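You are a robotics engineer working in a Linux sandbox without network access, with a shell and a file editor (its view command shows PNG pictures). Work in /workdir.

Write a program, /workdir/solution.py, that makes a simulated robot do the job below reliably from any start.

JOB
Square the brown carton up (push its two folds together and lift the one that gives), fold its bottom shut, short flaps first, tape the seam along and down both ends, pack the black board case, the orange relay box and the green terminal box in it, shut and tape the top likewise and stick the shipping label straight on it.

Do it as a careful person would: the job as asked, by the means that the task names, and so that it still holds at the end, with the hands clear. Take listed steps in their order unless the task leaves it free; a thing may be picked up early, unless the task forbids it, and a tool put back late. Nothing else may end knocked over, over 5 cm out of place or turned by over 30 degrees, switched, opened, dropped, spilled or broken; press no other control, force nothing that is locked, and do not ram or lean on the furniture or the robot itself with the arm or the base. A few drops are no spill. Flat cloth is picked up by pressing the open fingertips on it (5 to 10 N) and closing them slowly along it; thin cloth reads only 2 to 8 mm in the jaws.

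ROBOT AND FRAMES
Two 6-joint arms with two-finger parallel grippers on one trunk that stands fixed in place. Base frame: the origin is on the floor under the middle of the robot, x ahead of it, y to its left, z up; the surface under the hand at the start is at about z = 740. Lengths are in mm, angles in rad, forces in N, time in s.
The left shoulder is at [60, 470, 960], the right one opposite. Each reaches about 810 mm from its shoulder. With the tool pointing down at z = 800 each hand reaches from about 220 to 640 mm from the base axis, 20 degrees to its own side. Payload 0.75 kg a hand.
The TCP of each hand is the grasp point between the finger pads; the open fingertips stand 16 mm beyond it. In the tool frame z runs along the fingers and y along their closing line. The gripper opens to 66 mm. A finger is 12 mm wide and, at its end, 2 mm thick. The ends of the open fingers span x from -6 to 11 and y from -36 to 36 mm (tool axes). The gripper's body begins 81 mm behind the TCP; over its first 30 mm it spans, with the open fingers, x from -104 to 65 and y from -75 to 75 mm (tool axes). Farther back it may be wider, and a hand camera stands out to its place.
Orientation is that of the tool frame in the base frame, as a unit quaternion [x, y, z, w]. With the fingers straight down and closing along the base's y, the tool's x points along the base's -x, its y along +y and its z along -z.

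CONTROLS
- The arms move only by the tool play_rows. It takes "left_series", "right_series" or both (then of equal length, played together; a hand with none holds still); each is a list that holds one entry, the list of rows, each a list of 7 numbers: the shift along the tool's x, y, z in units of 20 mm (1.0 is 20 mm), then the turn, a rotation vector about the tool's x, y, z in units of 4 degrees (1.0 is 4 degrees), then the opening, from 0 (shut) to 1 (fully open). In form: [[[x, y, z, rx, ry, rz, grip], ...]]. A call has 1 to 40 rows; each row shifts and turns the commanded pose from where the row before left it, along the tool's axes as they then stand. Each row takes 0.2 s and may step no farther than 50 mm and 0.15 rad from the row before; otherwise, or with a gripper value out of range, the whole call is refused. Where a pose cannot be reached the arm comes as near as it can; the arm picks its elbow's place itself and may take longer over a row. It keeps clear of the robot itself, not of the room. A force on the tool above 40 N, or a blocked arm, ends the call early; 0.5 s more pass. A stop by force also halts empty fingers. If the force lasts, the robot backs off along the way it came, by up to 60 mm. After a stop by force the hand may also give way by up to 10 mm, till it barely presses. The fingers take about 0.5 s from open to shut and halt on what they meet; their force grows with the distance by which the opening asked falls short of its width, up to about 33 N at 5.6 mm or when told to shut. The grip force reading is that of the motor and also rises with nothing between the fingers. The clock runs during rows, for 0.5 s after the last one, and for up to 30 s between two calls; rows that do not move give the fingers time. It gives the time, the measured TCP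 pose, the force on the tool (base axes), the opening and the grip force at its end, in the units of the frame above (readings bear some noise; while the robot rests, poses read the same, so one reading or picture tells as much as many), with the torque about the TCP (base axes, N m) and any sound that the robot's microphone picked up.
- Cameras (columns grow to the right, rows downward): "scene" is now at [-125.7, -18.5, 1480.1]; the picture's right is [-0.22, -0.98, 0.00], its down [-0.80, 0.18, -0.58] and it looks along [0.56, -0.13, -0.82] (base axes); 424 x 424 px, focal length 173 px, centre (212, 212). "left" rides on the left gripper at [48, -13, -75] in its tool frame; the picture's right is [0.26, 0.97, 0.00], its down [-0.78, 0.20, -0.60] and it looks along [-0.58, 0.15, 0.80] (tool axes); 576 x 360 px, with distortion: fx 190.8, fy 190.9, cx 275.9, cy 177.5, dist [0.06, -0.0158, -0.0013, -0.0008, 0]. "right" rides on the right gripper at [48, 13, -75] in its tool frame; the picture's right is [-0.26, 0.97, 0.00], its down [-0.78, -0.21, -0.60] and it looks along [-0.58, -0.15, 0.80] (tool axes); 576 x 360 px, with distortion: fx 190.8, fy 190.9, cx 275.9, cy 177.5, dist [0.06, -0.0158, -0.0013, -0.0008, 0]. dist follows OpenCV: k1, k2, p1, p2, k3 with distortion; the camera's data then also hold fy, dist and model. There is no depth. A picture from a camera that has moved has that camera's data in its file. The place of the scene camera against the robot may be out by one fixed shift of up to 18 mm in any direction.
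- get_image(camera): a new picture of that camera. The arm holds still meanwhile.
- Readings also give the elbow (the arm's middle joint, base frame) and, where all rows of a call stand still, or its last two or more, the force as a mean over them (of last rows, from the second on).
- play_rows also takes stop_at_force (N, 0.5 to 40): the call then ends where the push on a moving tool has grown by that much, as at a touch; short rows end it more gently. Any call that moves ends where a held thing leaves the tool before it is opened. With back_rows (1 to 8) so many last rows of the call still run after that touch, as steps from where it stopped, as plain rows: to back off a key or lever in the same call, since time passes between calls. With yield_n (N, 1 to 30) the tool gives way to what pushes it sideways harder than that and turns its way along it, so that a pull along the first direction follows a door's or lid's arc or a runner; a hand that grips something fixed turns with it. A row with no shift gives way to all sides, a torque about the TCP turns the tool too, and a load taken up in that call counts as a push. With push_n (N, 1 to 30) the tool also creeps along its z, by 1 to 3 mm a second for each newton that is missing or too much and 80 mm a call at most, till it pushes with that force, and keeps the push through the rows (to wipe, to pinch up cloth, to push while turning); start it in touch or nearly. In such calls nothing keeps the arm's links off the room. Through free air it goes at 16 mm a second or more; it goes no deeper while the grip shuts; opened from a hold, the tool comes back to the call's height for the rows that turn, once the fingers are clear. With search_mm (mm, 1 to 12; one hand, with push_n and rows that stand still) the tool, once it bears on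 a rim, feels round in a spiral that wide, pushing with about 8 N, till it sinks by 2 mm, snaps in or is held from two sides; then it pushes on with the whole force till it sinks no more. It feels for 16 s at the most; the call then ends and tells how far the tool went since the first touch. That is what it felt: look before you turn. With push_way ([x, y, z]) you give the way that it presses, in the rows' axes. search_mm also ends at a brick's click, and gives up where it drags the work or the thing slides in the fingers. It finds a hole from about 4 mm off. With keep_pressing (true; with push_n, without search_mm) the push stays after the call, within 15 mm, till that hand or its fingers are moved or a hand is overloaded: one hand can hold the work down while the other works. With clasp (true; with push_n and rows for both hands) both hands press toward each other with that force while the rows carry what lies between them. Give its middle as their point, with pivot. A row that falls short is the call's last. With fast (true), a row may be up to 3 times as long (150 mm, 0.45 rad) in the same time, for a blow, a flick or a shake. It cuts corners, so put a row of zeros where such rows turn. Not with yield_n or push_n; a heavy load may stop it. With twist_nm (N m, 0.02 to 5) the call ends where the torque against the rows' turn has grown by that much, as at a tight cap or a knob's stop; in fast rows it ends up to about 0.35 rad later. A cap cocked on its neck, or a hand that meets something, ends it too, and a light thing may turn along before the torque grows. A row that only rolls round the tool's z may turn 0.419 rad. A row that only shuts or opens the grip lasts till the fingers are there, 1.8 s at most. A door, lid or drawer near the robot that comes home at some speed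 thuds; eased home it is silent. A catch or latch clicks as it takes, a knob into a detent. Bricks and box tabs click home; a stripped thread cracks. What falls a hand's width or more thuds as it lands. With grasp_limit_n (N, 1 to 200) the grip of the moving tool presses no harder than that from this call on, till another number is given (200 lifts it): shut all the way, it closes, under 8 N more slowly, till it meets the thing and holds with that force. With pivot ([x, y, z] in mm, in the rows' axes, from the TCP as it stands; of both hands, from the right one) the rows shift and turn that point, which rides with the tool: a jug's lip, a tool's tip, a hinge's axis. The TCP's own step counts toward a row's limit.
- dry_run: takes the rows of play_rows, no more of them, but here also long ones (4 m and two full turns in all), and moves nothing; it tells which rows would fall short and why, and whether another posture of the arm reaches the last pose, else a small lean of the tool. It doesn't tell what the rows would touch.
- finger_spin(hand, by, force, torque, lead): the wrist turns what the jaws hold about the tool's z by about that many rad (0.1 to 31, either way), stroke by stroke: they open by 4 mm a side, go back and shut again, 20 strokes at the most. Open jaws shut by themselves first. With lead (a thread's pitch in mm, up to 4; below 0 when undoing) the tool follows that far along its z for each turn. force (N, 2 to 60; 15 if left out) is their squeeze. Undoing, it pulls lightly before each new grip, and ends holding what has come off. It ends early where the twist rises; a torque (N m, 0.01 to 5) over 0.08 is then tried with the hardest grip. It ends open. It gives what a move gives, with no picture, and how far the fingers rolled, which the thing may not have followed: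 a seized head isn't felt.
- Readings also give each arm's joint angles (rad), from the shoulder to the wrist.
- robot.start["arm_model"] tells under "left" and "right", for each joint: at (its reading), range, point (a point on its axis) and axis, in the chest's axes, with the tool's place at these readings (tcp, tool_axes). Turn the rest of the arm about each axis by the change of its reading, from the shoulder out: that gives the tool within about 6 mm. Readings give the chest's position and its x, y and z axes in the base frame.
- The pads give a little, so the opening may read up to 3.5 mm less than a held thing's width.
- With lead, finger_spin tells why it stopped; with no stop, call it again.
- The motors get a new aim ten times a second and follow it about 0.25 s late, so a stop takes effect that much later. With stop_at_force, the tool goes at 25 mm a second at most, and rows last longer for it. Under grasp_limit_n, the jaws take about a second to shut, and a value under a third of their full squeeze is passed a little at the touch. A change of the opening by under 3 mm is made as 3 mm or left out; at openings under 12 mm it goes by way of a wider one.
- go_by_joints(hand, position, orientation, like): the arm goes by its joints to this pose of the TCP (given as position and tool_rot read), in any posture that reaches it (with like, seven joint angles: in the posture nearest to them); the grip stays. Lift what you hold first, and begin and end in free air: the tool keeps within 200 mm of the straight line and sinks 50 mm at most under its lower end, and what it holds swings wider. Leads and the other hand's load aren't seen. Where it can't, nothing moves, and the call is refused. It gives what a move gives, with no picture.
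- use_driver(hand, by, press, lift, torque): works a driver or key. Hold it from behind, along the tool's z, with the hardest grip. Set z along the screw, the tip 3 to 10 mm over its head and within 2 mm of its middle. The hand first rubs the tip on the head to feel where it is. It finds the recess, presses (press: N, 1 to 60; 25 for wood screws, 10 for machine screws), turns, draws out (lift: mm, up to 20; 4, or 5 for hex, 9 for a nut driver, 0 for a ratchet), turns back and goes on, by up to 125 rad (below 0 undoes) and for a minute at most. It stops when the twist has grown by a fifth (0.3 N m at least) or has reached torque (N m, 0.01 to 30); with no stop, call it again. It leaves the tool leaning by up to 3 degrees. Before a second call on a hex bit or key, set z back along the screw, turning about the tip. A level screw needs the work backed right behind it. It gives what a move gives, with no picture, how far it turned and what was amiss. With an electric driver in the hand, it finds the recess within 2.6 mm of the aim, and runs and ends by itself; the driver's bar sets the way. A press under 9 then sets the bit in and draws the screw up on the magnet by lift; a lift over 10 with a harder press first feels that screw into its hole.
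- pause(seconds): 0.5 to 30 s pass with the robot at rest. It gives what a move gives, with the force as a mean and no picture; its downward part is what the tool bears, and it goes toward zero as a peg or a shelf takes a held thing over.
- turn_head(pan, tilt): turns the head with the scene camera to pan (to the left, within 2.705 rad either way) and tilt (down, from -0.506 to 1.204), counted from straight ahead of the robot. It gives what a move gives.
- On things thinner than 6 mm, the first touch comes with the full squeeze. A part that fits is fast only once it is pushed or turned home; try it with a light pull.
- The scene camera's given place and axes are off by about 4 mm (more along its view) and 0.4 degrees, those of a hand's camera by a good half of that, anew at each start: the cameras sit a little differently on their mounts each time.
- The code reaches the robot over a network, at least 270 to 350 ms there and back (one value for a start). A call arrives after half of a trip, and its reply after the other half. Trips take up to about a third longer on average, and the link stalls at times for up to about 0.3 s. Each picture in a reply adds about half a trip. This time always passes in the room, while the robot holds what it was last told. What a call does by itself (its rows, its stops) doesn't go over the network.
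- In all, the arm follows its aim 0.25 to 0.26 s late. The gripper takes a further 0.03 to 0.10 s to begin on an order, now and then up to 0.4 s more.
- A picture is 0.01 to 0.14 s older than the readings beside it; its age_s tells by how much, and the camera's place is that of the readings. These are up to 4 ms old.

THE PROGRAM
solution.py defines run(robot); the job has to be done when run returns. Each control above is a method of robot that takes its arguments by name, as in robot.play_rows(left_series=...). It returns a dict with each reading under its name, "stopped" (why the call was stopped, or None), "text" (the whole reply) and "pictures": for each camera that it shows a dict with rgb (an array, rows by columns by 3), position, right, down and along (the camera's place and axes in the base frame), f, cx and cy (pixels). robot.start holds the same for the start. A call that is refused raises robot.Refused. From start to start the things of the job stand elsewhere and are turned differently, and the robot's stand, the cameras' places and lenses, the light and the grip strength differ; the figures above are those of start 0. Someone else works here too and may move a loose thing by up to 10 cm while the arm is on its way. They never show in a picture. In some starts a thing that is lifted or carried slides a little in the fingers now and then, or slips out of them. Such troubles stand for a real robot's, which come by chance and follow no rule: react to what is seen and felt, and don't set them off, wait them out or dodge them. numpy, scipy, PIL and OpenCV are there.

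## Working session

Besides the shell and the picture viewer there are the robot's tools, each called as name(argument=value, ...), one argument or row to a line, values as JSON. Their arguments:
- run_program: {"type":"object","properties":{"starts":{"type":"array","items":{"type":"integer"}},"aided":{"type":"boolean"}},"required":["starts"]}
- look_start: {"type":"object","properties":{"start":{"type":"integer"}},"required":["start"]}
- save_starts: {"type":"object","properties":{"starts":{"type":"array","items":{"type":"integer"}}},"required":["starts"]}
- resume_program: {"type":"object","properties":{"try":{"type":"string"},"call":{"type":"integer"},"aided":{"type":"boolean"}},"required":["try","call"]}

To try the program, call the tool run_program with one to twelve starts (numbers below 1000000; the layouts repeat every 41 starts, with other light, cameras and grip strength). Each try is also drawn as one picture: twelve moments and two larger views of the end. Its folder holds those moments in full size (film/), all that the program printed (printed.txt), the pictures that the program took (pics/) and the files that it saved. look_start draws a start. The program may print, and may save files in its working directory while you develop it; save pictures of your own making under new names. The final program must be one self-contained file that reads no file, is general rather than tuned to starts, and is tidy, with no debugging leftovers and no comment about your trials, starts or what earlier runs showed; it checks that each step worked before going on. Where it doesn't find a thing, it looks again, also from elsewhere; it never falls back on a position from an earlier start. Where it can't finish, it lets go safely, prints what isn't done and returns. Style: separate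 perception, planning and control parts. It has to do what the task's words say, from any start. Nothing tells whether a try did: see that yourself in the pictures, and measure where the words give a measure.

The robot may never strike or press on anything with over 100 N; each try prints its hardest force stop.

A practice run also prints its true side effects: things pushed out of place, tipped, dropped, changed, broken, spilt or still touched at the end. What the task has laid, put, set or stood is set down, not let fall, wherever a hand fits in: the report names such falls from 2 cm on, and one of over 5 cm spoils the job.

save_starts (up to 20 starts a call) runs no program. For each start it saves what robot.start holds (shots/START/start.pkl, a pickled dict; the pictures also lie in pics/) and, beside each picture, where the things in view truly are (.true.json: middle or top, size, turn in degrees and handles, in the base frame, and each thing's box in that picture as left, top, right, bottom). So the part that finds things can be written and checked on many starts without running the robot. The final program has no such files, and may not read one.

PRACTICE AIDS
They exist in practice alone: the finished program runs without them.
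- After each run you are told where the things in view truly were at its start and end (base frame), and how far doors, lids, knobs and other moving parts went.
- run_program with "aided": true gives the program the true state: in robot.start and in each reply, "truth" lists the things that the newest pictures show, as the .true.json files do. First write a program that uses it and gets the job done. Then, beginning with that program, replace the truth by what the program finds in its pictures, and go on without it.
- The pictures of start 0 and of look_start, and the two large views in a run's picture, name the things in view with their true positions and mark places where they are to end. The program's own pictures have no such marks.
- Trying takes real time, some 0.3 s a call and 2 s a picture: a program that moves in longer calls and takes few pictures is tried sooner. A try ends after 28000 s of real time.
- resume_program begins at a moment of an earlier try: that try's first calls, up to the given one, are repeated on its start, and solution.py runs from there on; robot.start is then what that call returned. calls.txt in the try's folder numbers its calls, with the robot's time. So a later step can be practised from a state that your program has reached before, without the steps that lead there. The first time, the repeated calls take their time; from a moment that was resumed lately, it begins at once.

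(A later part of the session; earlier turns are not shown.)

```bash
cd /workdir && cat src/layout.py src/plan.py
```

```text
# ---------------------------------------------------------------- planning: where things go
# Places (x, y, turn) at which both arms work best; the nearest one that this bench has room for is taken.
FLAT_SPOT, WORK_SPOT, PACK_SPOT = vec(405, -130, -68), vec(385, -160, -65), vec(385, -255, -110)
SHARED_SPOT, GUN_SPOT = vec(335, -35, 155), vec(460, -600, 0)
TURNING_SHIFT = vec(5, -45, -8)
ROOM_FOR_BOXES = 420                           # the bench that is wanted left of the flat carton's place
GUN_POINTS = GUN_GRIP.inv() @ points_on(GUN.hull)


def around(place, xs, ys, turns, best=np.zeros(3)):
    """Places on a lattice of steps from this one, those nearest to the best step first."""
    steps = lattice(xs, ys, turns)
    return place + steps[np.argsort(np.linalg.norm((steps - best) * vec(1, 1, 2), axis=1), kind="stable")]


def low(*clouds):
    """Those points that are low enough to meet a thing on the bench."""
    cloud = np.vstack(clouds)
    return cloud[cloud[:, 2] < BENCH + 110]


def room_for(shape, pose, cloud):
    return distances(cloud, placed(pose, shape.hull)).min()


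def squaring_sweep(flat, work):
    lying, standing = squared(flat), Carton(work, BOTTOM_UP, 88)
    body = lying.pose.inv() @ points_on(lying.blocks())
    return low(sweep(Squaring(flat).plan()), points_on(flat.blocks()),
               *(pose @ body for pose in standing_poses(lying, standing, np.linspace(0, 1, 6), 0)))


def shifting_sweep(carton, start, end):
    return low(*(points_on(carton.but(place=place).blocks()) for place in np.linspace(start, end, 9)))


def turned_over(carton):
    return Carton(carton.place + TURNING_SHIFT, UPRIGHT, 90)


def turning_sweep(carton):
    goal = turned_over(carton)
    body = goal.pose.inv() @ points_on(goal.blocks())
    return low(sweep(plan_turning(carton, goal)), *(turning_pose(carton, goal, share, 0) @ body for share in np.linspace(0, 1, 13)))


def plan_folding(carton):
    """The folding of the first three flaps, all of which the left hand has to reach without letting go."""
    plan = [dict(left=stage.get("left")) for stage in plan_left_flap(carton, Pose())]
    for planner in (plan_right_flap, plan_front_flap):
        plan += [dict(left=stage.get("left")) for stage in planner(carton, course(plan, "left")[-1][0])]
    return plan


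def plan_taping(carton):
    return plan_rolling(carton, GUN_GRIP, [leg for way, legs in tape_strokes() for leg in [way] + legs])


def choose_pinch(carton, goal, wanted):
    """How to take the back flap to bring the standing carton to the goal: as wanted, if the arm can."""
    def merit(pinch):
        plan = plan_pinching(carton, *pinch)
        return ease_of(plan + plan_shifting(carton, plan[1]["right"], goal))

    return choose([wanted, *itertools.product((25, 70, -30), (45, 25, 8, -25), (1, -1))], merit, 0.03)[0]


def choose_gun_roll(gun, carton):
    """How far the hand has to lean to take the gun, so that its wrist lasts through the taping; and the arm's ease then."""
    return choose((6, 9, 12, 15), lambda roll: ease_of(plan_gun_grasp(gun, roll) + plan_gun_lifting(gun, carton)), 0.1)


def choose_label_turn(feeder, carton, blocks):
    """From how far to the left the hand had best take the label; and its room then."""
    def merit(turn):
        taking = plan_label_taking(feeder, turn)
        path, room = follow_plan("left", taking + plan_label_laying(label_goal(carton), turn))
        yield 200 * room
        if room > 0:
            yield min(clearances("left", path[0], hand_points(24), blocks).min(), distances(sweep(taking), blocks).min())

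    return choose((0, 20, 35, -15), merit, 25)


def grasp_merit(hand, tool, blocks):
    """How well a hand can take or leave a box at this pose: above 0 it can."""
    path, room = follow(hand, [tool.shifted(65 * Z), tool])
    if room < 0.08:
        return -1.0
    clear = min(clearances(hand, path[-1], hand_points(OPEN), blocks).min(), clearances(hand, path[-1], PALM_POINTS, FURNITURE).min())
    return min(100 * room, 2 * clear - 6, np.degrees(path[-1][2]) - 45, 25) + 15 * (-tool.R[2, 2] - 1) - 5 * (path[-1][4] < 0)


def headroom(box, pose, blocks):
    """How near a box comes to the blocks when it is lifted."""
    return distances(pose.shifted(60 * Z) @ points_on(box.hull, 15), blocks).min()


def good_picks(hand, box, pose, blocks):
    """The best few grips with which a hand can take a box at this pose and lift it, each as (merit, hand, grip)."""
    if headroom(box, pose, blocks) < 2:
        return []
    grips = [(box_grip(end, lean, camera, -share * box.size[0]), 12 * share)
             for end, lean, camera, share in itertools.product((1, -1), (15, 25, 35, 45), (1, -1), (0, 0.15, 0.3))]
    picks = [(grasp_merit(hand, pose @ grip, blocks) - cost, hand, grip) for grip, cost in grips]
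    return sorted((pick for pick in picks if pick[0] > 0), key=lambda pick: -pick[0])[:7]


def pick_merit(box, pose, blocks):
    return max((pick[0] for hand in HANDS for pick in good_picks(hand, box, pose, blocks)), default=0)


def choose_packing_grip(box, pose, blocks):
    """The grip for packing a box, and its merit; at best the hand leans away from the robot, as it does in the carton."""
    away = 1 if pose.R[0, 0] > 0 else -1
    return choose((packing_grip(box, end) for end in (away, -away)), lambda grip: grasp_merit("right", pose @ grip, blocks), 15)


class Layout:
    """Where the carton is squared, worked on and packed on this bench, where the gun rests, and the room that all this takes."""

    def __init__(self, world):
        self.world = world
        self.fixed = placed(world.places[FEEDER], FEEDER.hull) + [world.map.leaflet]
        narrow = np.clip(ROOM_FOR_BOXES + FLAT_SPOT[1] - world.map.left, 0, 60)
        self.work, _ = choose(around(WORK_SPOT, (-40, 40, 9), (-30, 20, 6), (-6, 6, 3), -narrow / 3 * Y), self.work_merits, 15)
        self.flat, _ = choose(around(FLAT_SPOT, (-45, 45, 7), (-80, 20, 6), (-8, 8, 5), -narrow * Y), self.flat_merits, 15)
        self.pack, _ = choose(around(PACK_SPOT, (-20, 50, 8), (0, 0, 1), (0, 0, 1)), self.pack_merits, 15)
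        upright = Carton(self.work, UPRIGHT, 90)
        self.taken = low(squaring_sweep(Carton(self.flat), self.work), turning_sweep(Carton(self.work, BOTTOM_UP, 90, SHUT_FLAPS)),
                         shifting_sweep(upright, self.work, self.pack))

    def footing(self, carton, overhang):
        """15 for a carton that overhangs the bench by that much, and more for less."""
        base = points_on(carton.blocks())
        return 15 + overhang + self.world.map.free(base[base[:, 2] < BENCH + 10]).min()

    def work_merits(self, place):
        bottom_up, shut = Carton(place, BOTTOM_UP, 90, SHUT_FLAPS), Carton(place, UPRIGHT, 90, SHUT_FLAPS)
        yield self.footing(shut, 35)
        yield from (14 + 200 * ease_of(plan_folding(carton)) for carton in (bottom_up, shut))
        for carton in (bottom_up, shut):
            yield from (5 + 50 * ease_of(plan) for plan in (plan_back_flap(carton), plan_steadying(carton, BACK)))
        turning = plan_turning(bottom_up, turned_over(bottom_up))
        yield from (200 * ease_of(turning), 10 + distances(sweep(turning), FURNITURE[1:]).min())
        yield distances(low(turning_sweep(bottom_up), sweep(plan_taping(shut), GUN_POINTS)), self.fixed).min()
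        yield choose_label_turn(self.world.places[FEEDER], shut, shut.blocks())[1]

    def flat_merits(self, place):
        flat = Carton(place)
        yield self.footing(flat, 65)
        yield distances(points_on(flat.blocks()), self.fixed).min()
        yield 6 + 150 * ease_of(plan_standing(squared(flat), Carton(self.work, BOTTOM_UP, 88)))
        yield distances(squaring_sweep(flat, self.work), self.fixed).min()
        yield 150 * ease_of(Squaring(flat).plan())

    def pack_merits(self, place):
        carton = Carton(place, UPRIGHT, 90)
        yield self.footing(carton, 25)
        yield distances(shifting_sweep(carton, self.work, place), self.fixed).min()

    def suits(self, flat):
        """Whether the flat carton can be squared where it lies."""
        return ((np.abs(flat.place - self.flat) < (45, 35, 12)).all()
                and min(self.flat_merits(flat.place)) > min(15, *self.flat_merits(self.flat)) - 7)

    def stroke(self, flat, end):
        """The plan that drags the flat carton to the end, with both hands if it has to turn; None if there is none."""
        boxes, turned = self.world.blocks(Carton, GUN), flat.pose.gap(end.pose)[1] > 1

        def holds(hand):
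            for spot in lattice((-90, 240, 7), (-95, 95, 5), (7, 7, 1)):
                plan = plan_dragging(hand, spot, flat.place, end.place)
                ends = np.array([resting(*carton.place) @ spot for carton in (flat, end)])
                path, room = follow_plan(hand, plan)
                if room > 0.06 and min(q[2] for q in path) > 0.8 and self.world.map.free(ends).min() > 15:
                    cloud = sweep(plan)
                    if distances(cloud, self.fixed).min() > 8:
                        yield plan, ends, 150 * (distances(cloud, boxes).min() < 12) + 600 * max(0, 0.15 - room, 1 - path[0][2])

        def merit(group):
            ends, cost = np.array([ends for _, ends, _ in group]), sum(cost for *_, cost in group)
            apart = (ends[0] - ends[-1])[:, 1].min()
            return apart - np.linalg.norm(ends[:, 0].mean(0) - flat.pose.p) - cost if apart > 110 or not turned else -np.inf

        before, meanwhile = (distances(shifting_sweep(flat, flat.place, c.place), self.fixed).min() for c in (flat, end))
        if meanwhile > min(before - 2, 5) and (turned or flat.pose.gap(end.pose)[0] > 8):
            options = [list(holds(hand)) for hand in HANDS]
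            group, _ = choose(itertools.product(*options) if turned else zip(sum(options, [])), merit, np.inf)
            return group and together([plan for plan, *_ in group])

    def choose_drag(self, flat):
        """The next stroke that brings the flat carton nearer to its place, as a plan; and the carton after it."""
        home, turn = Carton(self.flat).pose.p, np.clip(wrap(self.flat[2] - flat.place[2]), -45, 45)
        shared = home + (-100 - self.flat[1]) * Y          # both hands reach it there

        def moved(middle, degrees=0):
            shift = LEVEL * (middle - flat.pose.p)
            return flat.but(place=place_of(resting(*flat.place).turned(rot(Z, degrees), flat.pose.p).shifted(shift)))

        def turns(middle):
            return (moved(goal, share * turn) for share in (1, 0.5) for goal in (home, shared, (home + middle) / 2, middle))

        ends = [moved(home), moved((home + flat.pose.p) / 2)]
        if not self.suits(ends[0]):
            stops = (moved(middle) for middle in around(shared, (-60, 20, 5), (-180, 0, 7), (0, 0, 1)))
            ends = itertools.chain(turns(flat.pose.p), (stop for stop in stops if self.stroke(flat, stop)
                                                        and any(self.stroke(stop, end) for end in turns(stop.pose.p))))
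        for end in itertools.chain(ends, [moved(flat.pose.p + (home - flat.pose.p) * X)]):
            if plan := self.stroke(flat, end):
                return plan, end
        raise Trouble("no hand can drag the flat carton")

    def choose_gun_rest(self, gun, cloud):
        """A place for the gun, out of a cloud of points, from which it can be worked: where it lies, if that will do."""
        carton, others = Carton(self.work, BOTTOM_UP, 90, SHUT_FLAPS), self.world.blocks(GUN) + self.fixed

        def merit(pose):
            hull = placed(pose, GUN.hull)
            room = min(distances(cloud, hull).min() + (3 if pose is gun else -3), self.world.map.free(points_on(hull)).min() + 15)
            if room < 0 or pose is gun:
                return min(room, 200 * choose_gun_roll(pose, carton)[1])
            way = np.vstack([step @ points_on(GUN.hull) for step in between(gun, pose, 30, 10)])
            return min(room, 200 * choose_gun_roll(pose, carton)[1], distances(way, others).min() + 15)

        places = around(GUN_SPOT, (-40, 60, 6), (-60, 80, 8), (-10, 10, 3))
        return choose([gun] + [resting(*place) for place in places], merit, 15)[0]

    def choose_nudge(self, box):
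        """A stroke that drags a box, which no hand can take, to where one can; and the box's pose after it."""
        pose, blocks = self.world.places[box], self.world.blocks(box) + self.fixed
        start, hull = place_of(pose), points_on(box.hull)

        def merit(option):
            hand, end, spot = option
            way = np.vstack([resting(*place) @ hull for place in np.linspace(start, end, 8)])
            yield 8 + 4 * (distances(way, blocks).min() - min(distances(pose @ hull, blocks).min(), 10))
            yield 18 + self.world.map.free(resting(*end) @ hull).min()
            plan = plan_dragging(hand, spot, start, end)
            path, room = follow_plan(hand, plan)
            yield min(100 * room, np.degrees(path[0][2]) - 35) if room > 0 else -1
            yield min(distances(sweep(plan), blocks).min(), clearances(hand, path[0], PALM_POINTS, blocks).min())
            yield pick_merit(box, resting(*end), blocks)

        options = itertools.product(around(start, (-160, 60, 12), (-140, 140, 15), (0, 0, 1)), HANDS,
                                    box.size * lattice((-0.25, 0.25, 3), (0, 0, 1), (1, 1, 1))[[1, 0, 2]])
        (hand, end, spot), most = choose(((hand, end, spot) for end, hand, spot in options), merit, 7.5)
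        if most <= 0:
            raise Trouble(f"no hand can take the {box.name}")
        return plan_dragging(hand, spot, start, end), resting(*end)

    def choose_move(self, box, places, wanted):
        """A hand, a grip and a goal for moving a box to the first free one of the places that is wanted; None if there is none."""
        pose, blocks = self.world.places[box], self.world.blocks(box) + self.fixed
        picks = sorted(good_picks("left", box, pose, blocks) + good_picks("right", box, pose, blocks), key=lambda pick: -pick[0])
        later = self.world.blocks(box, Carton) + self.fixed + Carton(self.pack, UPRIGHT, 90).blocks()

        def leaves_room(goal):
            """Whether the box at the goal, and those next to it, can be taken again."""
            hull = placed(goal, box.hull)
            return pick_merit(box, goal, later) > 3 and all(
                pick_merit(other, at, self.world.blocks(box, other) + hull) > 0 for other, at in self.world.places.items()
                if isinstance(other, Box) and other is not box and room_for(other, at, points_on(hull)) < 45)

        def options():
            for place in places:
                goal = resting(*place)
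                points = goal @ points_on(box.hull)
                if (self.world.map.free(points).min() > -12 and distances(points, blocks).min() > 12
                        and headroom(box, goal, blocks) > 12 and wanted(goal) and leaves_room(goal)):
                    yield from ((merit, hand, grip, goal @ Pose(R=rot(Z, turn))) for merit, hand, grip in picks for turn in (0, 180))

        best, merit = choose(options(), lambda o: min(o[0], grasp_merit(o[1], o[3] @ o[2], blocks)), min(12, picks[0][0]))
        return best[1:] if merit > 0 else None

    def choose_handing(self, box):
        """A move that takes a box to where the right hand can take it for packing, and the left one can reach."""
        blocks = self.world.blocks(box) + self.fixed
        return self.choose_move(box, around(SHARED_SPOT, (-30, 90, 9), (-60, 60, 9), (-40, 40, 5)),
                                lambda goal: choose_packing_grip(box, goal, blocks)[1] > 10)

    def choose_parking(self, box, cloud):
        """A move that takes a box out of a cloud of points, for good if it can; or else to where the left hand can take it on."""
        pose, whole = self.world.places[box], np.vstack([cloud, self.taken])
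        places = lattice((280, 620, 18), (-470, 370, 43), (0, 150, 6))
        places = places[np.argsort(np.linalg.norm(places[:, :2] - pose.p[:2], axis=1), kind="stable")]
        return (self.choose_move(box, places, lambda goal: room_for(box, goal, whole) > 18)
                or self.choose_move(box, places, lambda goal: room_for(box, goal, cloud) > 18)
                or (None if good_picks("left", box, pose, self.world.blocks(box)) else self.choose_handing(box)))
# ---------------------------------------------------------------- planning: room for the arms
FURNITURE = [block((200, -1500, 600), (1100, 600, BENCH)), block((-200, -640, 770), (180, 640, 835))]      # bench, robot's stand
PARK = vec(-0.1, -0.55, 1.5, 0, 1.5, 0)        # a posture that leaves the bench in the scene camera's view
JOINT_PACE = vec(16, 16, 14, 9, 9, 8)          # rows per rad
WRISTS = vec(0, 0, 0, 0, 1, 0), vec(0, 0, 0, np.pi, -1, np.pi)     # bent the usual way, and the other way


class Trouble(Exception):
    """Something did not work."""


def choose(options, merit, enough):
    """The first option whose merit is enough, else the one with the most; and that merit.

    The merit may yield several terms, of which the least counts."""
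    best, most = None, -np.inf
    for option in options:
        terms, least = merit(option), np.inf
        for term in terms if isinstance(terms, types.GeneratorType) else [terms]:
            least = min(least, term)
            if least <= most:
                break
        else:
            best, most = option, least
        if most >= enough:
            break
    return best, most


def distances(points, blocks):
    """How far each point is from each block; below zero inside it."""
    R, p, half = (np.array(part) for part in zip(*((pose.R, pose.p, half) for pose, half in blocks)))
    beyond = np.abs((points[None] - p[:, None]) @ R) - half[:, None]
    return np.linalg.norm(np.maximum(beyond, 0), axis=2) + np.minimum(beyond.max(2), 0)


def clearances(hand, q, skin, blocks):
    """How far each block is from the forearm and from the skin, which are points in the tool frame."""
    elbow, wrist, tool = arm_chain(hand, q)
    points = np.vstack([tool @ skin, np.linspace(elbow, wrist, 7)])
    return (distances(points, blocks) - np.r_[np.zeros(len(skin)), np.full(7, 38.0)]).min(1)


def between(a, b, mm, degrees):
    """Poses from just after a up to b, no farther apart than that."""
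    count = int(np.max(vec(*a.gap(b)) / (mm, degrees))) + 1
    return [a.toward(b, k / count) for k in range(1, count + 1)]


def posture(hand, pose, wrist=WRISTS[0]):
    """The joint angles for a pose with the wrist bent that way, or None."""
    q = solve_arm(hand, pose, wrist)
    if q is not None:
        if q[4] * wrist[4] < 0:
            q[3:] = q[3] + np.pi, -q[4], q[5] + np.pi
        q[[3, 5]] = wrap(q[[3, 5]], 2 * np.pi)
    return q


def ease(q):
    """How far (rad) a posture is from the joints' ends, from a straight wrist and from meeting the robot's body."""
    if q is None:
        return -1.0
    wrist = _ry(q[1]) @ vec(ELBOW_OFFSET + FOREARM * np.sin(q[2]), 0, UPPER_ARM + FOREARM * np.cos(q[2]))
    return min(joint_room(q), abs(q[4]) - 0.1, (np.hypot(wrist[0], max(0, wrist[2] - 60)) - 135) / 200)


def follow(hand, poses, bent=0):
    """Joint angles along a list of poses, and their least ease.

    The wrist is bent as the sign of bent says if that is possible, else the usual way if that will do."""
    fine = [pose for a, b in zip(poses, poses[1:]) for pose in between(a, b, 40, 8)]

    def path(wrist):
        qs = [posture(hand, poses[0], wrist)]
        for pose in fine:
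            if ease(qs[-1]) > 0:
                qs.append(solve_arm(hand, pose, qs[-1]))
        return qs

    usual, other = ((qs, min(map(ease, qs))) for qs in map(path, WRISTS))
    kept = usual if bent > 0 else other
    if bent and kept[1] > 0.05:
        return kept
    return other if usual[1] < min(0.15, other[1] - 0.02) else usual


def hub(q):
    """A posture high above the bench, with the wrist bent a little the same way as in q."""
    return vec(-0.1, -0.4, 1.9, 0, 0.4 * np.sign(q[4]), 0)


def find_route(hand, start, end, skin, blocks, margin=25.0):
    """Joint angles to go through from start to end, clear of the blocks; nearer only close to either end."""
    near = [(clearances(hand, q, skin, blocks) - 3, tool_pose(hand, q).p) for q in (start, end)]
    random = np.random.default_rng(1)

    def clear(a, b):
        for q in random.permutation(np.linspace(a, b, int(np.abs((b - a) * JOINT_PACE).max() * 1.5) + 2)):
            need = np.minimum(*(least + 0.1 * np.linalg.norm(tool_pose(hand, q).p - p) for least, p in near))
            if (clearances(hand, q, skin, blocks) < np.minimum(need, margin)).any():
                return False
        return True

    def nearby(q, spread):
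        for _ in range(30):
            pose = tool_pose(hand, q + random.normal(size=6) * random.uniform(0, spread)).backed(random.uniform(0, 100))
            via = solve_arm(hand, pose.shifted(random.uniform(0, 200) * Z), q)
            if ease(via) > 0.15 and via[4] * end[4] > 0:
                return via
        return q

    def length(way):
        return np.linalg.norm(np.diff([start] + way, axis=0) * JOINT_PACE, axis=1).sum()

    if clear(start, end):
        return [end]
    ways = [[nearby(start + random.uniform() * (end - start), 0.3), end] for _ in range(80)]
    ways += [[nearby(start, 0.2), nearby(end, 0.2), end] for _ in range(250)]
    ways += [[nearby(start, 0.1), hub(end), nearby(end, 0.1), end] for _ in range(60)]
    for way in sorted(ways, key=length):
        if all(clear(a, b) for a, b in zip([start] + way, way)):
            return way
    raise Trouble(f"there is no clear way for the {hand} arm")


def in_sight(hand, tool, points, opening=OPEN):
    """Which points a hand's camera sees past its own fingers."""
    camera = tool @ CAMERA[hand]
    c = camera.inv() @ points
    framed = (np.abs(c[:, 0]) < 1.2 * c[:, 2]) & (np.abs(c[:, 1]) < 0.8 * c[:, 2])
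    return framed & ~rays_hit(finger_blocks(tool, opening), camera.p, points, 1)


def viewpoint(hand, start, points, eye, blocks):
    """A posture, clear of the blocks, whose camera shows the points from near that eye; None if there is none."""
    random, best = np.random.default_rng(3), (np.inf, None)
    for spread in np.linspace(0, 110, 1500):
        offset = random.normal(size=3) * spread
        sight = unit(points.mean(0) - eye - offset) + random.normal(size=3) * 0.25
        tool = Pose(eye + offset, axes(sight, x=random.normal(size=3))) @ CAMERA[hand].inv()
        q = posture(hand, tool)
        cost = np.linalg.norm(offset) + 2 * np.abs((q - start) * JOINT_PACE).max() if ease(q) > 0.15 else np.inf
        if cost < best[0]:
            cost += 400 * (1 - in_sight(hand, tool, points).mean())
            if cost < best[0] and clearances(hand, q, hand_points(OPEN), blocks).min() > 30:
                best = (cost, q)
    return best[1]


def calibration_postures(hand, flat, blocks, count=8):
    """A tour of postures from which the flat carton tells most about the joints' zeros and the camera's mount."""
    base = resting(*flat.place) @ Pose(WIDTH / 2 * X)
    rim = base @ np.vstack([lattice((-185, 185, 7), (-124, 124, 2), (8, 8, 1)), lattice((-185, 185, 2), (-80, 80, 4), (8, 8, 1))])
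    across = np.array([base.R[:, 1]] * 14 + [base.R[:, 0]] * 8)
    random, options = np.random.default_rng(2), []

    def information(q, seen):
        def pixels(x, points):
            camera = tool_pose(hand, q + x[:6] * ZERO_SPREAD) @ CAMERA[hand] @ small_pose(x[6:] * MOUNT_SPREAD)
            c = camera.inv() @ points[seen]
            return 190 * c[:, :2] / c[:, 2:]

        at = pixels(np.zeros(12), rim)
        normal = pixels(np.zeros(12), rim + across) - at
        normal /= np.linalg.norm(normal, axis=1)[:, None]
        slopes = np.array([((pixels(1e-3 * e, rim) - at) * normal).sum(1) for e in np.eye(12)]) / 1e-3
        return slopes @ slopes.T

    for _ in range(8000):
        eye = base.p + random.uniform((-220, -300, 170), (150, 420, 380))
        sight = base.p + random.normal(size=3) * vec(50, 50, 0) - eye
        tool = Pose(eye, axes(sight, x=random.normal(size=3))) @ CAMERA[hand].inv()
        q = posture(hand, tool)
        if len(options) < 150 and ease(q) > 0.25 and abs(q[3]) < 2 and abs(q[5]) < 2.5:
            seen = in_sight(hand, tool, rim)
            if seen.sum() >= 13 and clearances(hand, q, hand_points(OPEN), blocks).min() > 50:
                options.append((q, information(q, seen)))
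    if len(options) < count:
        raise Trouble(f"the {hand} hand cannot look at the carton")
    known, chosen, tour = np.eye(12), [], [PARK]
    for _ in range(count):
        q, gain = options.pop(int(np.argmax([np.linalg.slogdet(known + gain)[1] for _, gain in options])))
        known, chosen = known + gain, chosen + [q]
    while chosen:
        tour.append(chosen.pop(int(np.argmin([np.abs((q - tour[-1]) * JOINT_PACE).max() for q in chosen]))))
    return tour[1:]


def waypoints(way, pose=None, opening=None, push=None):
    """A hand's part of a stage, spelt out as (pose, opening, push); what a waypoint leaves out stays as it was."""
    spelt = []
    for point in [] if way is None else way if isinstance(way, list) else [way]:
        for item in point if isinstance(point, tuple) else (point,):
            if isinstance(item, Pose):
                pose = item
            elif np.ndim(item):
                push = item
            else:
                opening = float(np.clip(item, 0, OPEN))
        spelt.append((pose, opening, push))
    return spelt


def course(plan, hand):
    """The poses that a plan takes a hand through, each with its opening."""
    spelt = [(None, OPEN, None)]
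    for stage in plan:
        spelt += waypoints(stage.get(hand), *spelt[-1])
    return [(pose, opening) for pose, opening, _ in spelt if pose is not None]


def follow_plan(hand, plan, bent=0):
    return follow(hand, [pose for pose, _ in course(plan, hand)], bent)


def ease_of(plan):
    return min(follow_plan(hand, plan)[1] for hand in HANDS if course(plan, hand))


def sweep(plan, load=np.zeros((0, 3))):
    """The points that the hands pass in a plan, with a load in the right one."""
    cloud = []
    for hand in HANDS:
        way = course(plan, hand)
        for (a, _), (b, opening) in zip(way[:1] + way, way):
            skin = np.vstack([hand_points(opening)] + [load] * (hand == "right"))
            cloud += [pose @ skin for pose in between(a, b, 30, 12)]
    return np.vstack(cloud)
```

```bash
cd /workdir && cat src/job.py
```

```text
# ---------------------------------------------------------------- control: the job
class Job:
    """The steps of the job. Each looks first, so that it can be tried again from whatever state a failure has left."""

    def __init__(self, robot):
        self.rig, self.world = Rig(robot), World()
        self.eyes, self.hands = Eyes(self.rig, self.world), Hands(self.rig, self.world)
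        self.left, self.right = self.rig.arms.values()
        self.layout = None
        self.gun_home = self.gun_rest = None       # where the gun belongs, and where it rests while the job lasts
        self.gun_roll = 0
        self.fold_rise = 2.0                       # how far above the right fold's crease to aim; lower, the carton tilts as a whole
        self.rise = 0.0                            # how much higher than thought the roller has felt the carton's top to be
        self.taken_from = None                     # where the box in a hand came from

    def steps(self):
        return ([("find the carton and learn the arms", self.calibrate), ("find the other things", self.survey),
                 ("square the carton up", self.square_up), ("stand it bottom up", self.stand_up),
                 ("fold its bottom shut", self.shut), ("tape its bottom", self.tape), ("turn it over", self.turn_over),
                 ("open it wide", self.open_wide)] + [(f"pack the {name}", functools.partial(self.pack, name)) for name in BOXES]
                + [("fold its top shut", self.shut), ("tape its top", self.tape), ("put the tape gun back", self.put_gun_back),
                   ("stick the label on", self.stick_label), ("clear the hands", lambda: self.hands.park(*HANDS))])

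    def run(self):
        steps = self.steps()
        for index, (_, step) in enumerate(steps):
            try:
                self.persist(step, "right", "left")
            except Trouble:
                return print("Not done:", "; ".join(what for what, _ in steps[index:]))
        print("The carton is packed, taped and labelled.")

    def persist(self, action, *hands, tries=4):
        """Try an action till it works; after each failure these hands let go and withdraw, one that holds the carton last."""
        for left in reversed(range(tries)):
            try:
                return action()
            except Trouble as trouble:
                print("Trouble:", trouble)
                hands = sorted(hands, key=lambda hand: self.rig.arms[hand].holds(BOARD))
                for way_out, hand in itertools.chain(*(((self.unload, hand), (self.hands.back_off, hand)) for hand in hands),
                                                     ((self.hands.park, hand) for hand in hands)):
                    with contextlib.suppress(Trouble):
                        way_out(hand)
                if not left:
                    raise

    def unload(self, hand):
        """Set down what a hand still holds."""
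        shape, grip = self.world.loads.get(hand, (None, None))
        if shape is GUN and self.right.gap > 12:
            for rise in (90, 40, 0):
                with contextlib.suppress(Trouble):
                    self.rig.move(right=(self.right.target.shifted(rise * Z), GUN_WEIGHT), pace=8)
                    return self.lay_gun_down()
        elif isinstance(shape, Box) and self.rig.arms[hand].holds(shape.size[1]):
            self.rig.move(**{hand: self.rig.arms[hand].target.shifted(50 * Z)}, pace=10)
            self.set_box_down(hand, shape, self.taken_from)

    # ---- looking for things
    def find(self, name, spot, hands):
        """Look till spot(view) has found it: with the scene camera, again with these hands out of the way, then with theirs."""
        if spot(self.rig.look("scene")):
            return
        self.hands.park(*hands)
        if spot(self.rig.look("scene")):
            return
        for hand in hands:
            for aside in (0, 250, 450):
                middle = vec(450, -100 - SENSE[hand] * aside, BENCH)
                if (self.hands.point_camera(hand, middle + lattice((-130, 130, 2), (-130, 130, 2), (0, 0, 1)), middle + vec(-60, 0, 330))
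                        and spot(self.rig.look(hand))):
                    return self.hands.park(hand)
            self.hands.park(hand)
        raise Trouble(f"the {name} is not to be seen")

    def idle(self):
        """The hands that neither hold nor press anything."""
        return [hand for hand, arm in self.rig.arms.items()
                if not (hand in self.world.loads or arm.push.any() or arm.gap > arm.opening + 1)]

    def find_thing(self, shape):
        self.find(shape.name, lambda view: self.eyes.thing(view, shape), self.idle())
        return self.world.places[shape]

    def find_box(self, name):
        """Find a box, and give the shape in which it lies. A lost one may lie any way up, which only a close look tells."""
        if box := self.world.box(name):
            with contextlib.suppress(Trouble):
                self.find_thing(box)
                return box
            del self.world.places[box]
        self.find(name, lambda view: self.eyes.thing(view, *BOXES[name]), self.idle())
        box = self.world.box(name)
        pose = self.world.places[box]
        for hand in sorted(self.idle(), key=lambda hand: SENSE[hand] * (pose.p[1] + 60)):
            if self.hands.point_camera(hand, pose @ points_on(box.hull), pose @ (210 * Z)):
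                seen = self.eyes.thing(self.rig.look(hand), *BOXES[name])
                self.hands.park(hand)
                if seen:
                    break
        return self.world.box(name)

    def find_carton(self, *guesses, give=5.0):
        guesses = guesses or [self.world.carton]
        self.world.carton = guesses[0]
        self.find("carton", lambda view: self.eyes.carton(view, guesses, give), self.idle())
        return self.world.carton

    def find_lying(self, likeliest):
        return self.find_carton(likeliest, *(likeliest.but(angle=angle) for angle in (30, 2, 60, 80, 15, 45, 100)), give=8)

    def find_flaps(self):
        """Find the standing carton, whose upper flaps have sprung back as far as they have been folded."""
        carton = sprung(self.world.carton)
        front, right, _, left = carton.upper
        return self.find_carton(carton, *(carton.but(upper=(front, right, back, left)) for back in (5, 48) if front > 40))

    def aim(self, planner, look):
        """Go to where a plan begins and look again, till what it is for is seen where the plan has it. Gives the plan."""
        plan = planner()
        for _ in range(4):
            self.hands.approach(plan)
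            look()
            plan = planner()
            if all((vec(*self.rig.arms[hand].target.gap(course(plan, hand)[0][0])) < (20, 12)).all() for hand in HANDS if hand in plan[0]):
                return plan
        raise Trouble("a thing does not stay in its place")

    def aim_at(self, shape, hand, planner):
        return self.aim(lambda: planner(self.world.places[shape]), lambda: self.eyes.closely(shape, hand) or self.find_thing(shape))

    def aim_at_carton(self, planner):
        return self.aim(lambda: planner(self.world.carton), self.find_carton)

    def calibrate(self):
        self.hands.park(*HANDS)
        self.find("flat carton", self.eyes.flat_carton, HANDS)
        views = self.eyes.views(["scene"], Carton)
        for hand in HANDS:
            for q in calibration_postures(hand, self.world.carton, self.hands.obstacles(hand)):
                self.hands.travel(hand, q, margin=50, rest=1)
                views += self.eyes.views([hand], Carton)
            self.hands.park(hand)
        self.eyes.calibrate(views)

    def survey(self):
        self.find_carton()
        for shape in [FEEDER, GUN] + [shapes[0] for shapes in reversed(BOXES.values())]:
            self.find_thing(shape)
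        self.hands.park(*HANDS)
        self.eyes.bench()
        self.layout = Layout(self.world)

    # ---- small things
    def pick_box(self, hand, box, grip):
        """Take a box with that grip, or the same from its other end if it has been turned."""
        first = self.world.places[box]

        def planner(pose):
            self.taken_from = pose @ Pose(R=rot(Z, 180 * int(pose.R[:, 0] @ first.R[:, 0] < 0)))
            if pose.gap(first)[0] > 12 and grasp_merit(hand, self.taken_from @ grip, self.world.blocks(box)) < -0.5:
                raise Trouble(f"the {box.name} is out of the {hand} hand's reach")
            return plan_picking(hand, box, self.taken_from, grip)

        self.hands.perform(self.aim_at(box, hand, planner))
        self.world.loads[hand] = box, grip
        del self.world.places[box]

    def set_box_down(self, hand, box, goal):
        self.hands.run(plan_placing(hand, box, goal, self.world.loads[hand][1]))
        del self.world.loads[hand]
        self.world.places[box] = goal

    def nudge(self, box):
        pose, (plan, goal) = self.world.places[box], self.layout.choose_nudge(box)
        self.hands.approach(plan)
        if self.find_thing(box).gap(pose)[0] < 10:
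            self.hands.perform(plan[1:])
            self.world.places[box] = goal
        self.hands.park(*self.idle())

    def move_box(self, name, choose_move, good):
        """Move a box, from hand to hand if need be, till its place is good. Gives its shape."""
        for _ in range(6):
            box = self.find_box(name)
            pose = self.world.places[box]
            if good(box, pose):
                return box
            if not pick_merit(box, pose, self.world.blocks(box) + self.layout.fixed):
                self.nudge(box)
                continue
            move = choose_move(box)
            if move is None:
                break
            hand, grip, goal = move
            self.pick_box(hand, box, grip)
            self.set_box_down(hand, box, goal)
            self.hands.park(hand)
        raise Trouble(f"there is no good place for the {name}")

    def make_room(self, cloud):
        """Move the gun and the boxes out of a cloud of points."""
        if room_for(GUN, self.find_thing(GUN), cloud) < 12:
            self.slide_gun(self.layout.choose_gun_rest(self.world.places[GUN], np.vstack([cloud, self.layout.taken])))
        for name in sorted(filter(self.world.box, BOXES), key=lambda name: -self.world.places[self.world.box(name)].p[1]):
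            self.persist(lambda: self.move_box(name, lambda box: self.layout.choose_parking(box, cloud),
                                               lambda box, pose: room_for(box, pose, cloud) > 10), *HANDS, tries=3)

    def grasp_gun(self, planner):
        """The plan for a move of the gun, with the hand at its beginning."""
        plan = self.aim_at(GUN, "right", planner)
        self.gun_home = self.gun_home or self.world.places[GUN]
        return plan

    def slide_gun(self, goal):
        for _ in range(3):
            mm, degrees = self.find_thing(GUN).gap(goal)
            if mm < 15 and degrees < 6:
                return
            self.hands.perform(self.grasp_gun(lambda gun: plan_gun_sliding(gun, goal)))
            self.world.places[GUN] = goal
            self.hands.park("right")
        raise Trouble("the tape gun does not slide to its place")

    def take_gun(self):
        self.slide_gun(self.layout.choose_gun_rest(self.find_thing(GUN), self.layout.taken))
        self.gun_roll, _ = choose_gun_roll(self.world.places[GUN], self.world.carton)
        plan = self.grasp_gun(lambda gun: plan_gun_grasp(gun, self.gun_roll) + plan_gun_lifting(gun, self.world.carton))
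        self.hands.perform(plan[:-2])
        self.gun_rest = self.world.places.pop(GUN)
        self.world.loads["right"] = GUN, GUN_GRIP
        self.hands.perform(plan[-2:])

    def lay_gun_down(self):
        self.hands.perform(plan_gun_laying(self.gun_rest, self.world.carton, self.gun_roll))
        del self.world.loads["right"]
        self.world.places[GUN] = self.gun_rest

    def put_gun_back(self):
        self.slide_gun(self.gun_home)

    # ---- the carton
    def drag(self):
        """Drag the flat carton to where it can be squared."""
        for _ in range(8):
            flat = self.find_carton()
            if self.layout.suits(flat):
                return self.make_room(squaring_sweep(flat, self.layout.work))
            plan, goal = self.layout.choose_drag(flat)
            self.make_room(low(sweep(plan), shifting_sweep(flat, flat.place, goal.place)))
            self.hands.approach(plan)
            if self.find_carton().pose.gap(flat.pose)[0] < 15:
                self.hands.perform(plan[1:])
                self.world.carton = goal
            self.hands.park(*HANDS)
        raise Trouble("the flat carton does not come to its place")

    def square_up(self):
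        def planner(carton):
            if carton.angle < 10 and not self.layout.suits(carton):
                raise Trouble("the flat carton has been moved")
            return Squaring(carton).plan()

        if self.find_lying(self.world.carton).angle < 10:
            self.drag()
        if self.world.carton.angle < 76:
            self.aim_at_carton(planner)
            self.hands.perform(Squaring(self.world.carton).feeling())
            felt = self.right.pose.p[2] - self.right.target.p[2]
            self.push_folds(Squaring(self.world.carton, felt + self.fold_rise))
            self.hands.park("left")
            self.find_lying(squared(self.world.carton))
        if abs(self.world.carton.angle - 90) > 14:
            raise Trouble(f"the carton's corner stands at {self.world.carton.angle:.0f} degrees")

    def push_folds(self, squaring):
        def excess():
            """How much farther apart than planned the hands are."""
            return self.left.pose.gap(self.right.pose)[0] - self.left.target.gap(self.right.target)[0]

        self.hands.perform(squaring.gripping())
        before = excess()
        if before < -20:
            self.fold_rise = max(self.fold_rise - 1.5, -1)
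            raise Trouble("a fingertip has missed its fold")
        self.hands.perform(squaring.opening())
        if not -20 < excess() - before < 7:
            self.fold_rise = min(self.fold_rise + 1.2, 4.5)
            self.hands.perform(squaring.giving_up())
            raise Trouble("the carton does not give")
        self.hands.perform(squaring.finishing())

    def stand_up(self):
        carton = self.world.carton
        standing = carton.but(place=self.layout.work, stance=BOTTOM_UP)
        if self.find_carton(carton, standing).stance == LYING:
            self.hands.perform(self.aim_at_carton(lambda lying: plan_standing(lying, standing)))
            if self.find_carton(standing, carton).stance == LYING:
                raise Trouble("the carton still lies")

    def bring_carton(self, place, *pinch):
        """Bring the standing carton to a place by its back flap; it is left held with that pinch."""
        taken = pinch
        for _ in range(7):
            carton = self.find_carton()
            goal = carton.but(place=place)
            if not self.right.holds(BOARD):
                taken = choose_pinch(carton, goal, pinch)
                self.hands.perform(self.aim_at_carton(lambda carton: plan_pinching(carton, *taken)))
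            elif (vec(*carton.pose.gap(goal.pose)) > (12, 4)).any():
                self.hands.perform(plan_shifting(carton, self.right.target, goal))
                self.world.carton = goal
            elif taken != pinch:
                self.hands.back_off("right")
            else:
                return carton
        raise Trouble("the carton does not come to its place")

    def shut(self):
        """Fold the upper flaps in, the short ones first; the left hand is left pressing the long ones down."""
        def folded(**flaps):
            upper = dict(zip(("front", "right", "back", "left"), self.world.carton.upper)) | flaps
            return self.find_carton(self.world.carton.but(angle=90, upper=tuple(upper.values())), give=2)

        if self.find_flaps().upper[BACK] > 35:
            return self.hold_shut()
        pinch = (25, 52, 1) if self.world.carton.stance == BOTTOM_UP else (20, 45, -1)
        self.hands.run(plan_left_flap(self.bring_carton(self.layout.work, *pinch), self.right.target))
        self.hands.back_off("right", 50)
        self.hands.run(plan_right_flap(folded(left=92, back=0), self.left.target))
        self.hands.run(plan_front_flap(folded(right=80, back=34), self.left.target))
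        if not self.gap_covered():
            raise Trouble("the front flap is not down")
        self.hands.run(plan_back_flap(folded(front=90, right=90, back=15)))
        self.hands.back_off("right", 90)
        folded(back=90)
        self.check_shut()

    def carry_back(self):
        """Carry the shut carton back to the place for the work if it has been pushed away."""
        def home(carton):
            return carton.but(place=self.layout.work)

        if (vec(*self.world.carton.pose.gap(home(self.world.carton).pose)) > (30, 8)).any():
            self.hands.park(*HANDS)
            self.hands.perform(self.aim_at_carton(lambda carton: plan_carrying(carton, home(carton))))
            self.hands.park(*HANDS)
            self.find_carton(home(self.world.carton), self.world.carton)

    def hold_shut(self):
        self.carry_back()
        self.hands.perform(self.aim_at_carton(plan_holding))
        self.check_shut()

    def gap_covered(self):
        """Whether the front flap is seen to cover the gap between the short ones."""
        gap = self.world.carton.top @ lattice((-16, 24, 5), (-55, -35, 3), (0, 0, 1))
        return not self.eyes.share("scene", gap, "lit card", Carton) < 0.5

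    def check_shut(self):
        if abs(self.left.pose.p[2] - self.left.target.p[2]) > 15 or not self.gap_covered():
            raise Trouble("the flaps do not lie flat")

    def tape(self):
        """Tape the seam, and once more if the tape shows gaps."""
        for _ in range(2):
            self.lay_strips()
            cover = self.tape_cover()
            if cover > 0.9:
                return
        if cover < 0.6:
            raise Trouble("the tape does not cover the seam and both ends")

    def lay_strips(self):
        if not self.left.push.any():
            self.find_flaps()
            self.hold_shut()
        self.persist(self.take_gun, "right", tries=3)
        self.find_carton(self.world.carton.but(upper=SHUT_FLAPS), give=2)
        for way, legs in tape_strokes():
            if way:
                self.rise = 0.0
                self.roll([way])
            else:
                self.hands.back_off("left", 75)
                self.hands.run(plan_steadying(self.find_carton(give=2), BACK))
            if legs:
                self.make_stroke(legs, afresh=bool(way))
        self.hands.back_off("left", 75)
        self.lay_gun_down()

    def roll(self, legs):
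        """Take the roller through some legs. Where it presses on the top, the soft arm tells how high that is."""
        for leg in legs:
            self.hands.perform(plan_rolling(self.world.carton, self.world.loads["right"][1], [leg], self.rise))
            if self.right.push[2] < -4:
                self.rise = np.clip(self.rise + 0.7 * (self.right.pose.p[2] - self.right.target.p[2]), -9, 4)

    def make_stroke(self, legs, afresh):
        """Make a stroke with the gun, afresh or without setting it down anew; and again if no tape is heard to come off the roll."""
        for _ in range(3):
            if afresh:
                self.eyes.gun_grip()
                self.eyes.carton(self.rig.look("scene"), [self.world.carton], 2)
                self.roll([legs[0][:1]])
                self.rig.settle("right")
            self.rig.heard = ""
            self.roll(legs if afresh else legs[2:])
            if "rip" in self.rig.heard:
                return
            self.roll([legs[0][:1]])
            afresh = True
        raise Trouble("the tape does not take")

    def tape_cover(self):
        """The least share that the tape is seen to cover of the seam and of either end."""
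        carton = self.find_carton(give=2)
        seam, *ends = tape_spots(carton)
        shares = [1.0, self.eyes.share("scene", seam, "tape", Carton)]
        for hand, spots in zip(HANDS, ends):
            if self.hands.point_camera(hand, spots, carton.top @ vec(240 * SENSE[hand], 0, 40)):
                shares.append(self.eyes.share(hand, spots, "tape", Carton))
        return np.nanmin(shares)

    def turn_over(self):
        if self.find_stance() == BOTTOM_UP:
            self.carry_back()
            self.make_room(turning_sweep(self.world.carton))
            self.hands.perform(self.aim_at_carton(lambda carton: plan_turning(carton, turned_over(carton))))
            self.world.carton = turned_over(self.world.carton)
            if self.find_stance() == BOTTOM_UP:
                raise Trouble("the carton has not turned over")

    def find_stance(self):
        """Which way up the carton with the taped bottom stands. Its outline is the same either way, but the tape tells."""
        self.hands.park(*HANDS)
        bottom_up = self.find_carton().but(stance=BOTTOM_UP, upper=SHUT_FLAPS)
        taped = self.eyes.share("scene", tape_spots(bottom_up)[0], "lit tape", Carton)
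        if taped > 0.5:
            self.world.carton = bottom_up
        elif taped < 0.2 and self.world.carton.stance == BOTTOM_UP:
            self.world.carton = bottom_up.but(stance=UPRIGHT, upper=OPEN_FLAPS)
        return self.world.carton.stance

    def open_wide(self):
        """Bend the front flap out, and bring the carton to where the right hand can reach into it."""
        self.hands.park("left")
        if self.find_carton().upper[FRONT] > -15:
            self.hands.run(plan_splaying(self.bring_carton(self.layout.work, -30, 25, -1)))
            self.world.carton = self.world.carton.but(upper=(SPLAYED, 0, 0, 0))
            self.hands.park("left")
        if self.bring_carton(self.layout.pack, -30, 25, -1).upper[FRONT] > -15:
            raise Trouble("the front flap does not stay out")
        self.hands.back_off("right")

    def pack(self, name):
        def packing(box, pose):
            return choose_packing_grip(box, pose, self.world.blocks(box) + self.layout.fixed)

        if self.find_carton().pose.gap(self.world.carton.but(place=self.layout.pack).pose)[0] > 30:
            self.open_wide()
        if not self.world.box(name) and self.is_packed(name):
            return
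        box = self.move_box(name, self.layout.choose_handing, lambda box, pose: packing(box, pose)[1] > 3)
        grip = packing(box, self.world.places[box])[0]
        self.pick_box("right", box, grip)
        self.hands.perform(self.aim_at_carton(lambda carton: plan_packing(carton, box, grip)))
        del self.world.loads["right"]
        if not self.is_packed(name) and self.eyes.thing(self.rig.look("scene"), *BOXES[name]):
            raise Trouble(f"the {name} is not in the carton")

    def is_packed(self, name):
        """Whether the right hand's camera shows a box's paint in the carton."""
        inside = self.world.carton.pose @ lattice((-102, 102, 52), (-68, 68, 35), (-18, -18, 1))
        seen = (self.hands.point_camera("right", inside[::37], self.world.carton.top @ (200 * Z))
                and self.eyes.share("right", inside, BOXES[name][0].paint) > 0.02)
        self.hands.park("right")
        return seen

    def stick_label(self):
        if not self.label_cover() > 0.4:
            self.carry_back()
            turn = self.take_label()
            plan = plan_label_laying(label_goal(self.find_carton()), turn)
            self.hands.approach(plan, ["right"])
            self.hands.perform(plan)
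        self.hands.run(plan_steadying(self.world.carton, FRONT))
        self.hands.run(plan_label_pressing(label_goal(self.world.carton)))
        self.hands.back_off("left")
        if self.label_cover() < 0.6:
            raise Trouble("the label is not on the carton")

    def take_label(self):
        """Draw a label from the feeder. Gives the left hand's turn on it."""
        carton, feeder = self.world.carton, self.find_thing(FEEDER)
        turn, _ = choose_label_turn(feeder, carton, carton.blocks())
        plan = self.aim(lambda: plan_label_taking(self.world.places[FEEDER], turn) + plan_label_laying(label_goal(carton), turn),
                        lambda: self.find_thing(FEEDER))
        self.hands.perform(plan[:len(plan_label_taking(feeder, turn))])
        if self.eyes.share("left", self.left.pose @ label_grip(15, turn).inv() @ label_spots(0.4), "print") < 0.2:
            raise Trouble("there is no label in the fingers")
        return turn

    def label_cover(self):
        """The share of the label's place on the carton that shows it."""
        self.hands.park(*HANDS)
        return self.eyes.share("scene", label_goal(self.find_carton()) @ label_spots(0.75), "print", Carton)


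def run(robot):
    Job(robot).run()
```

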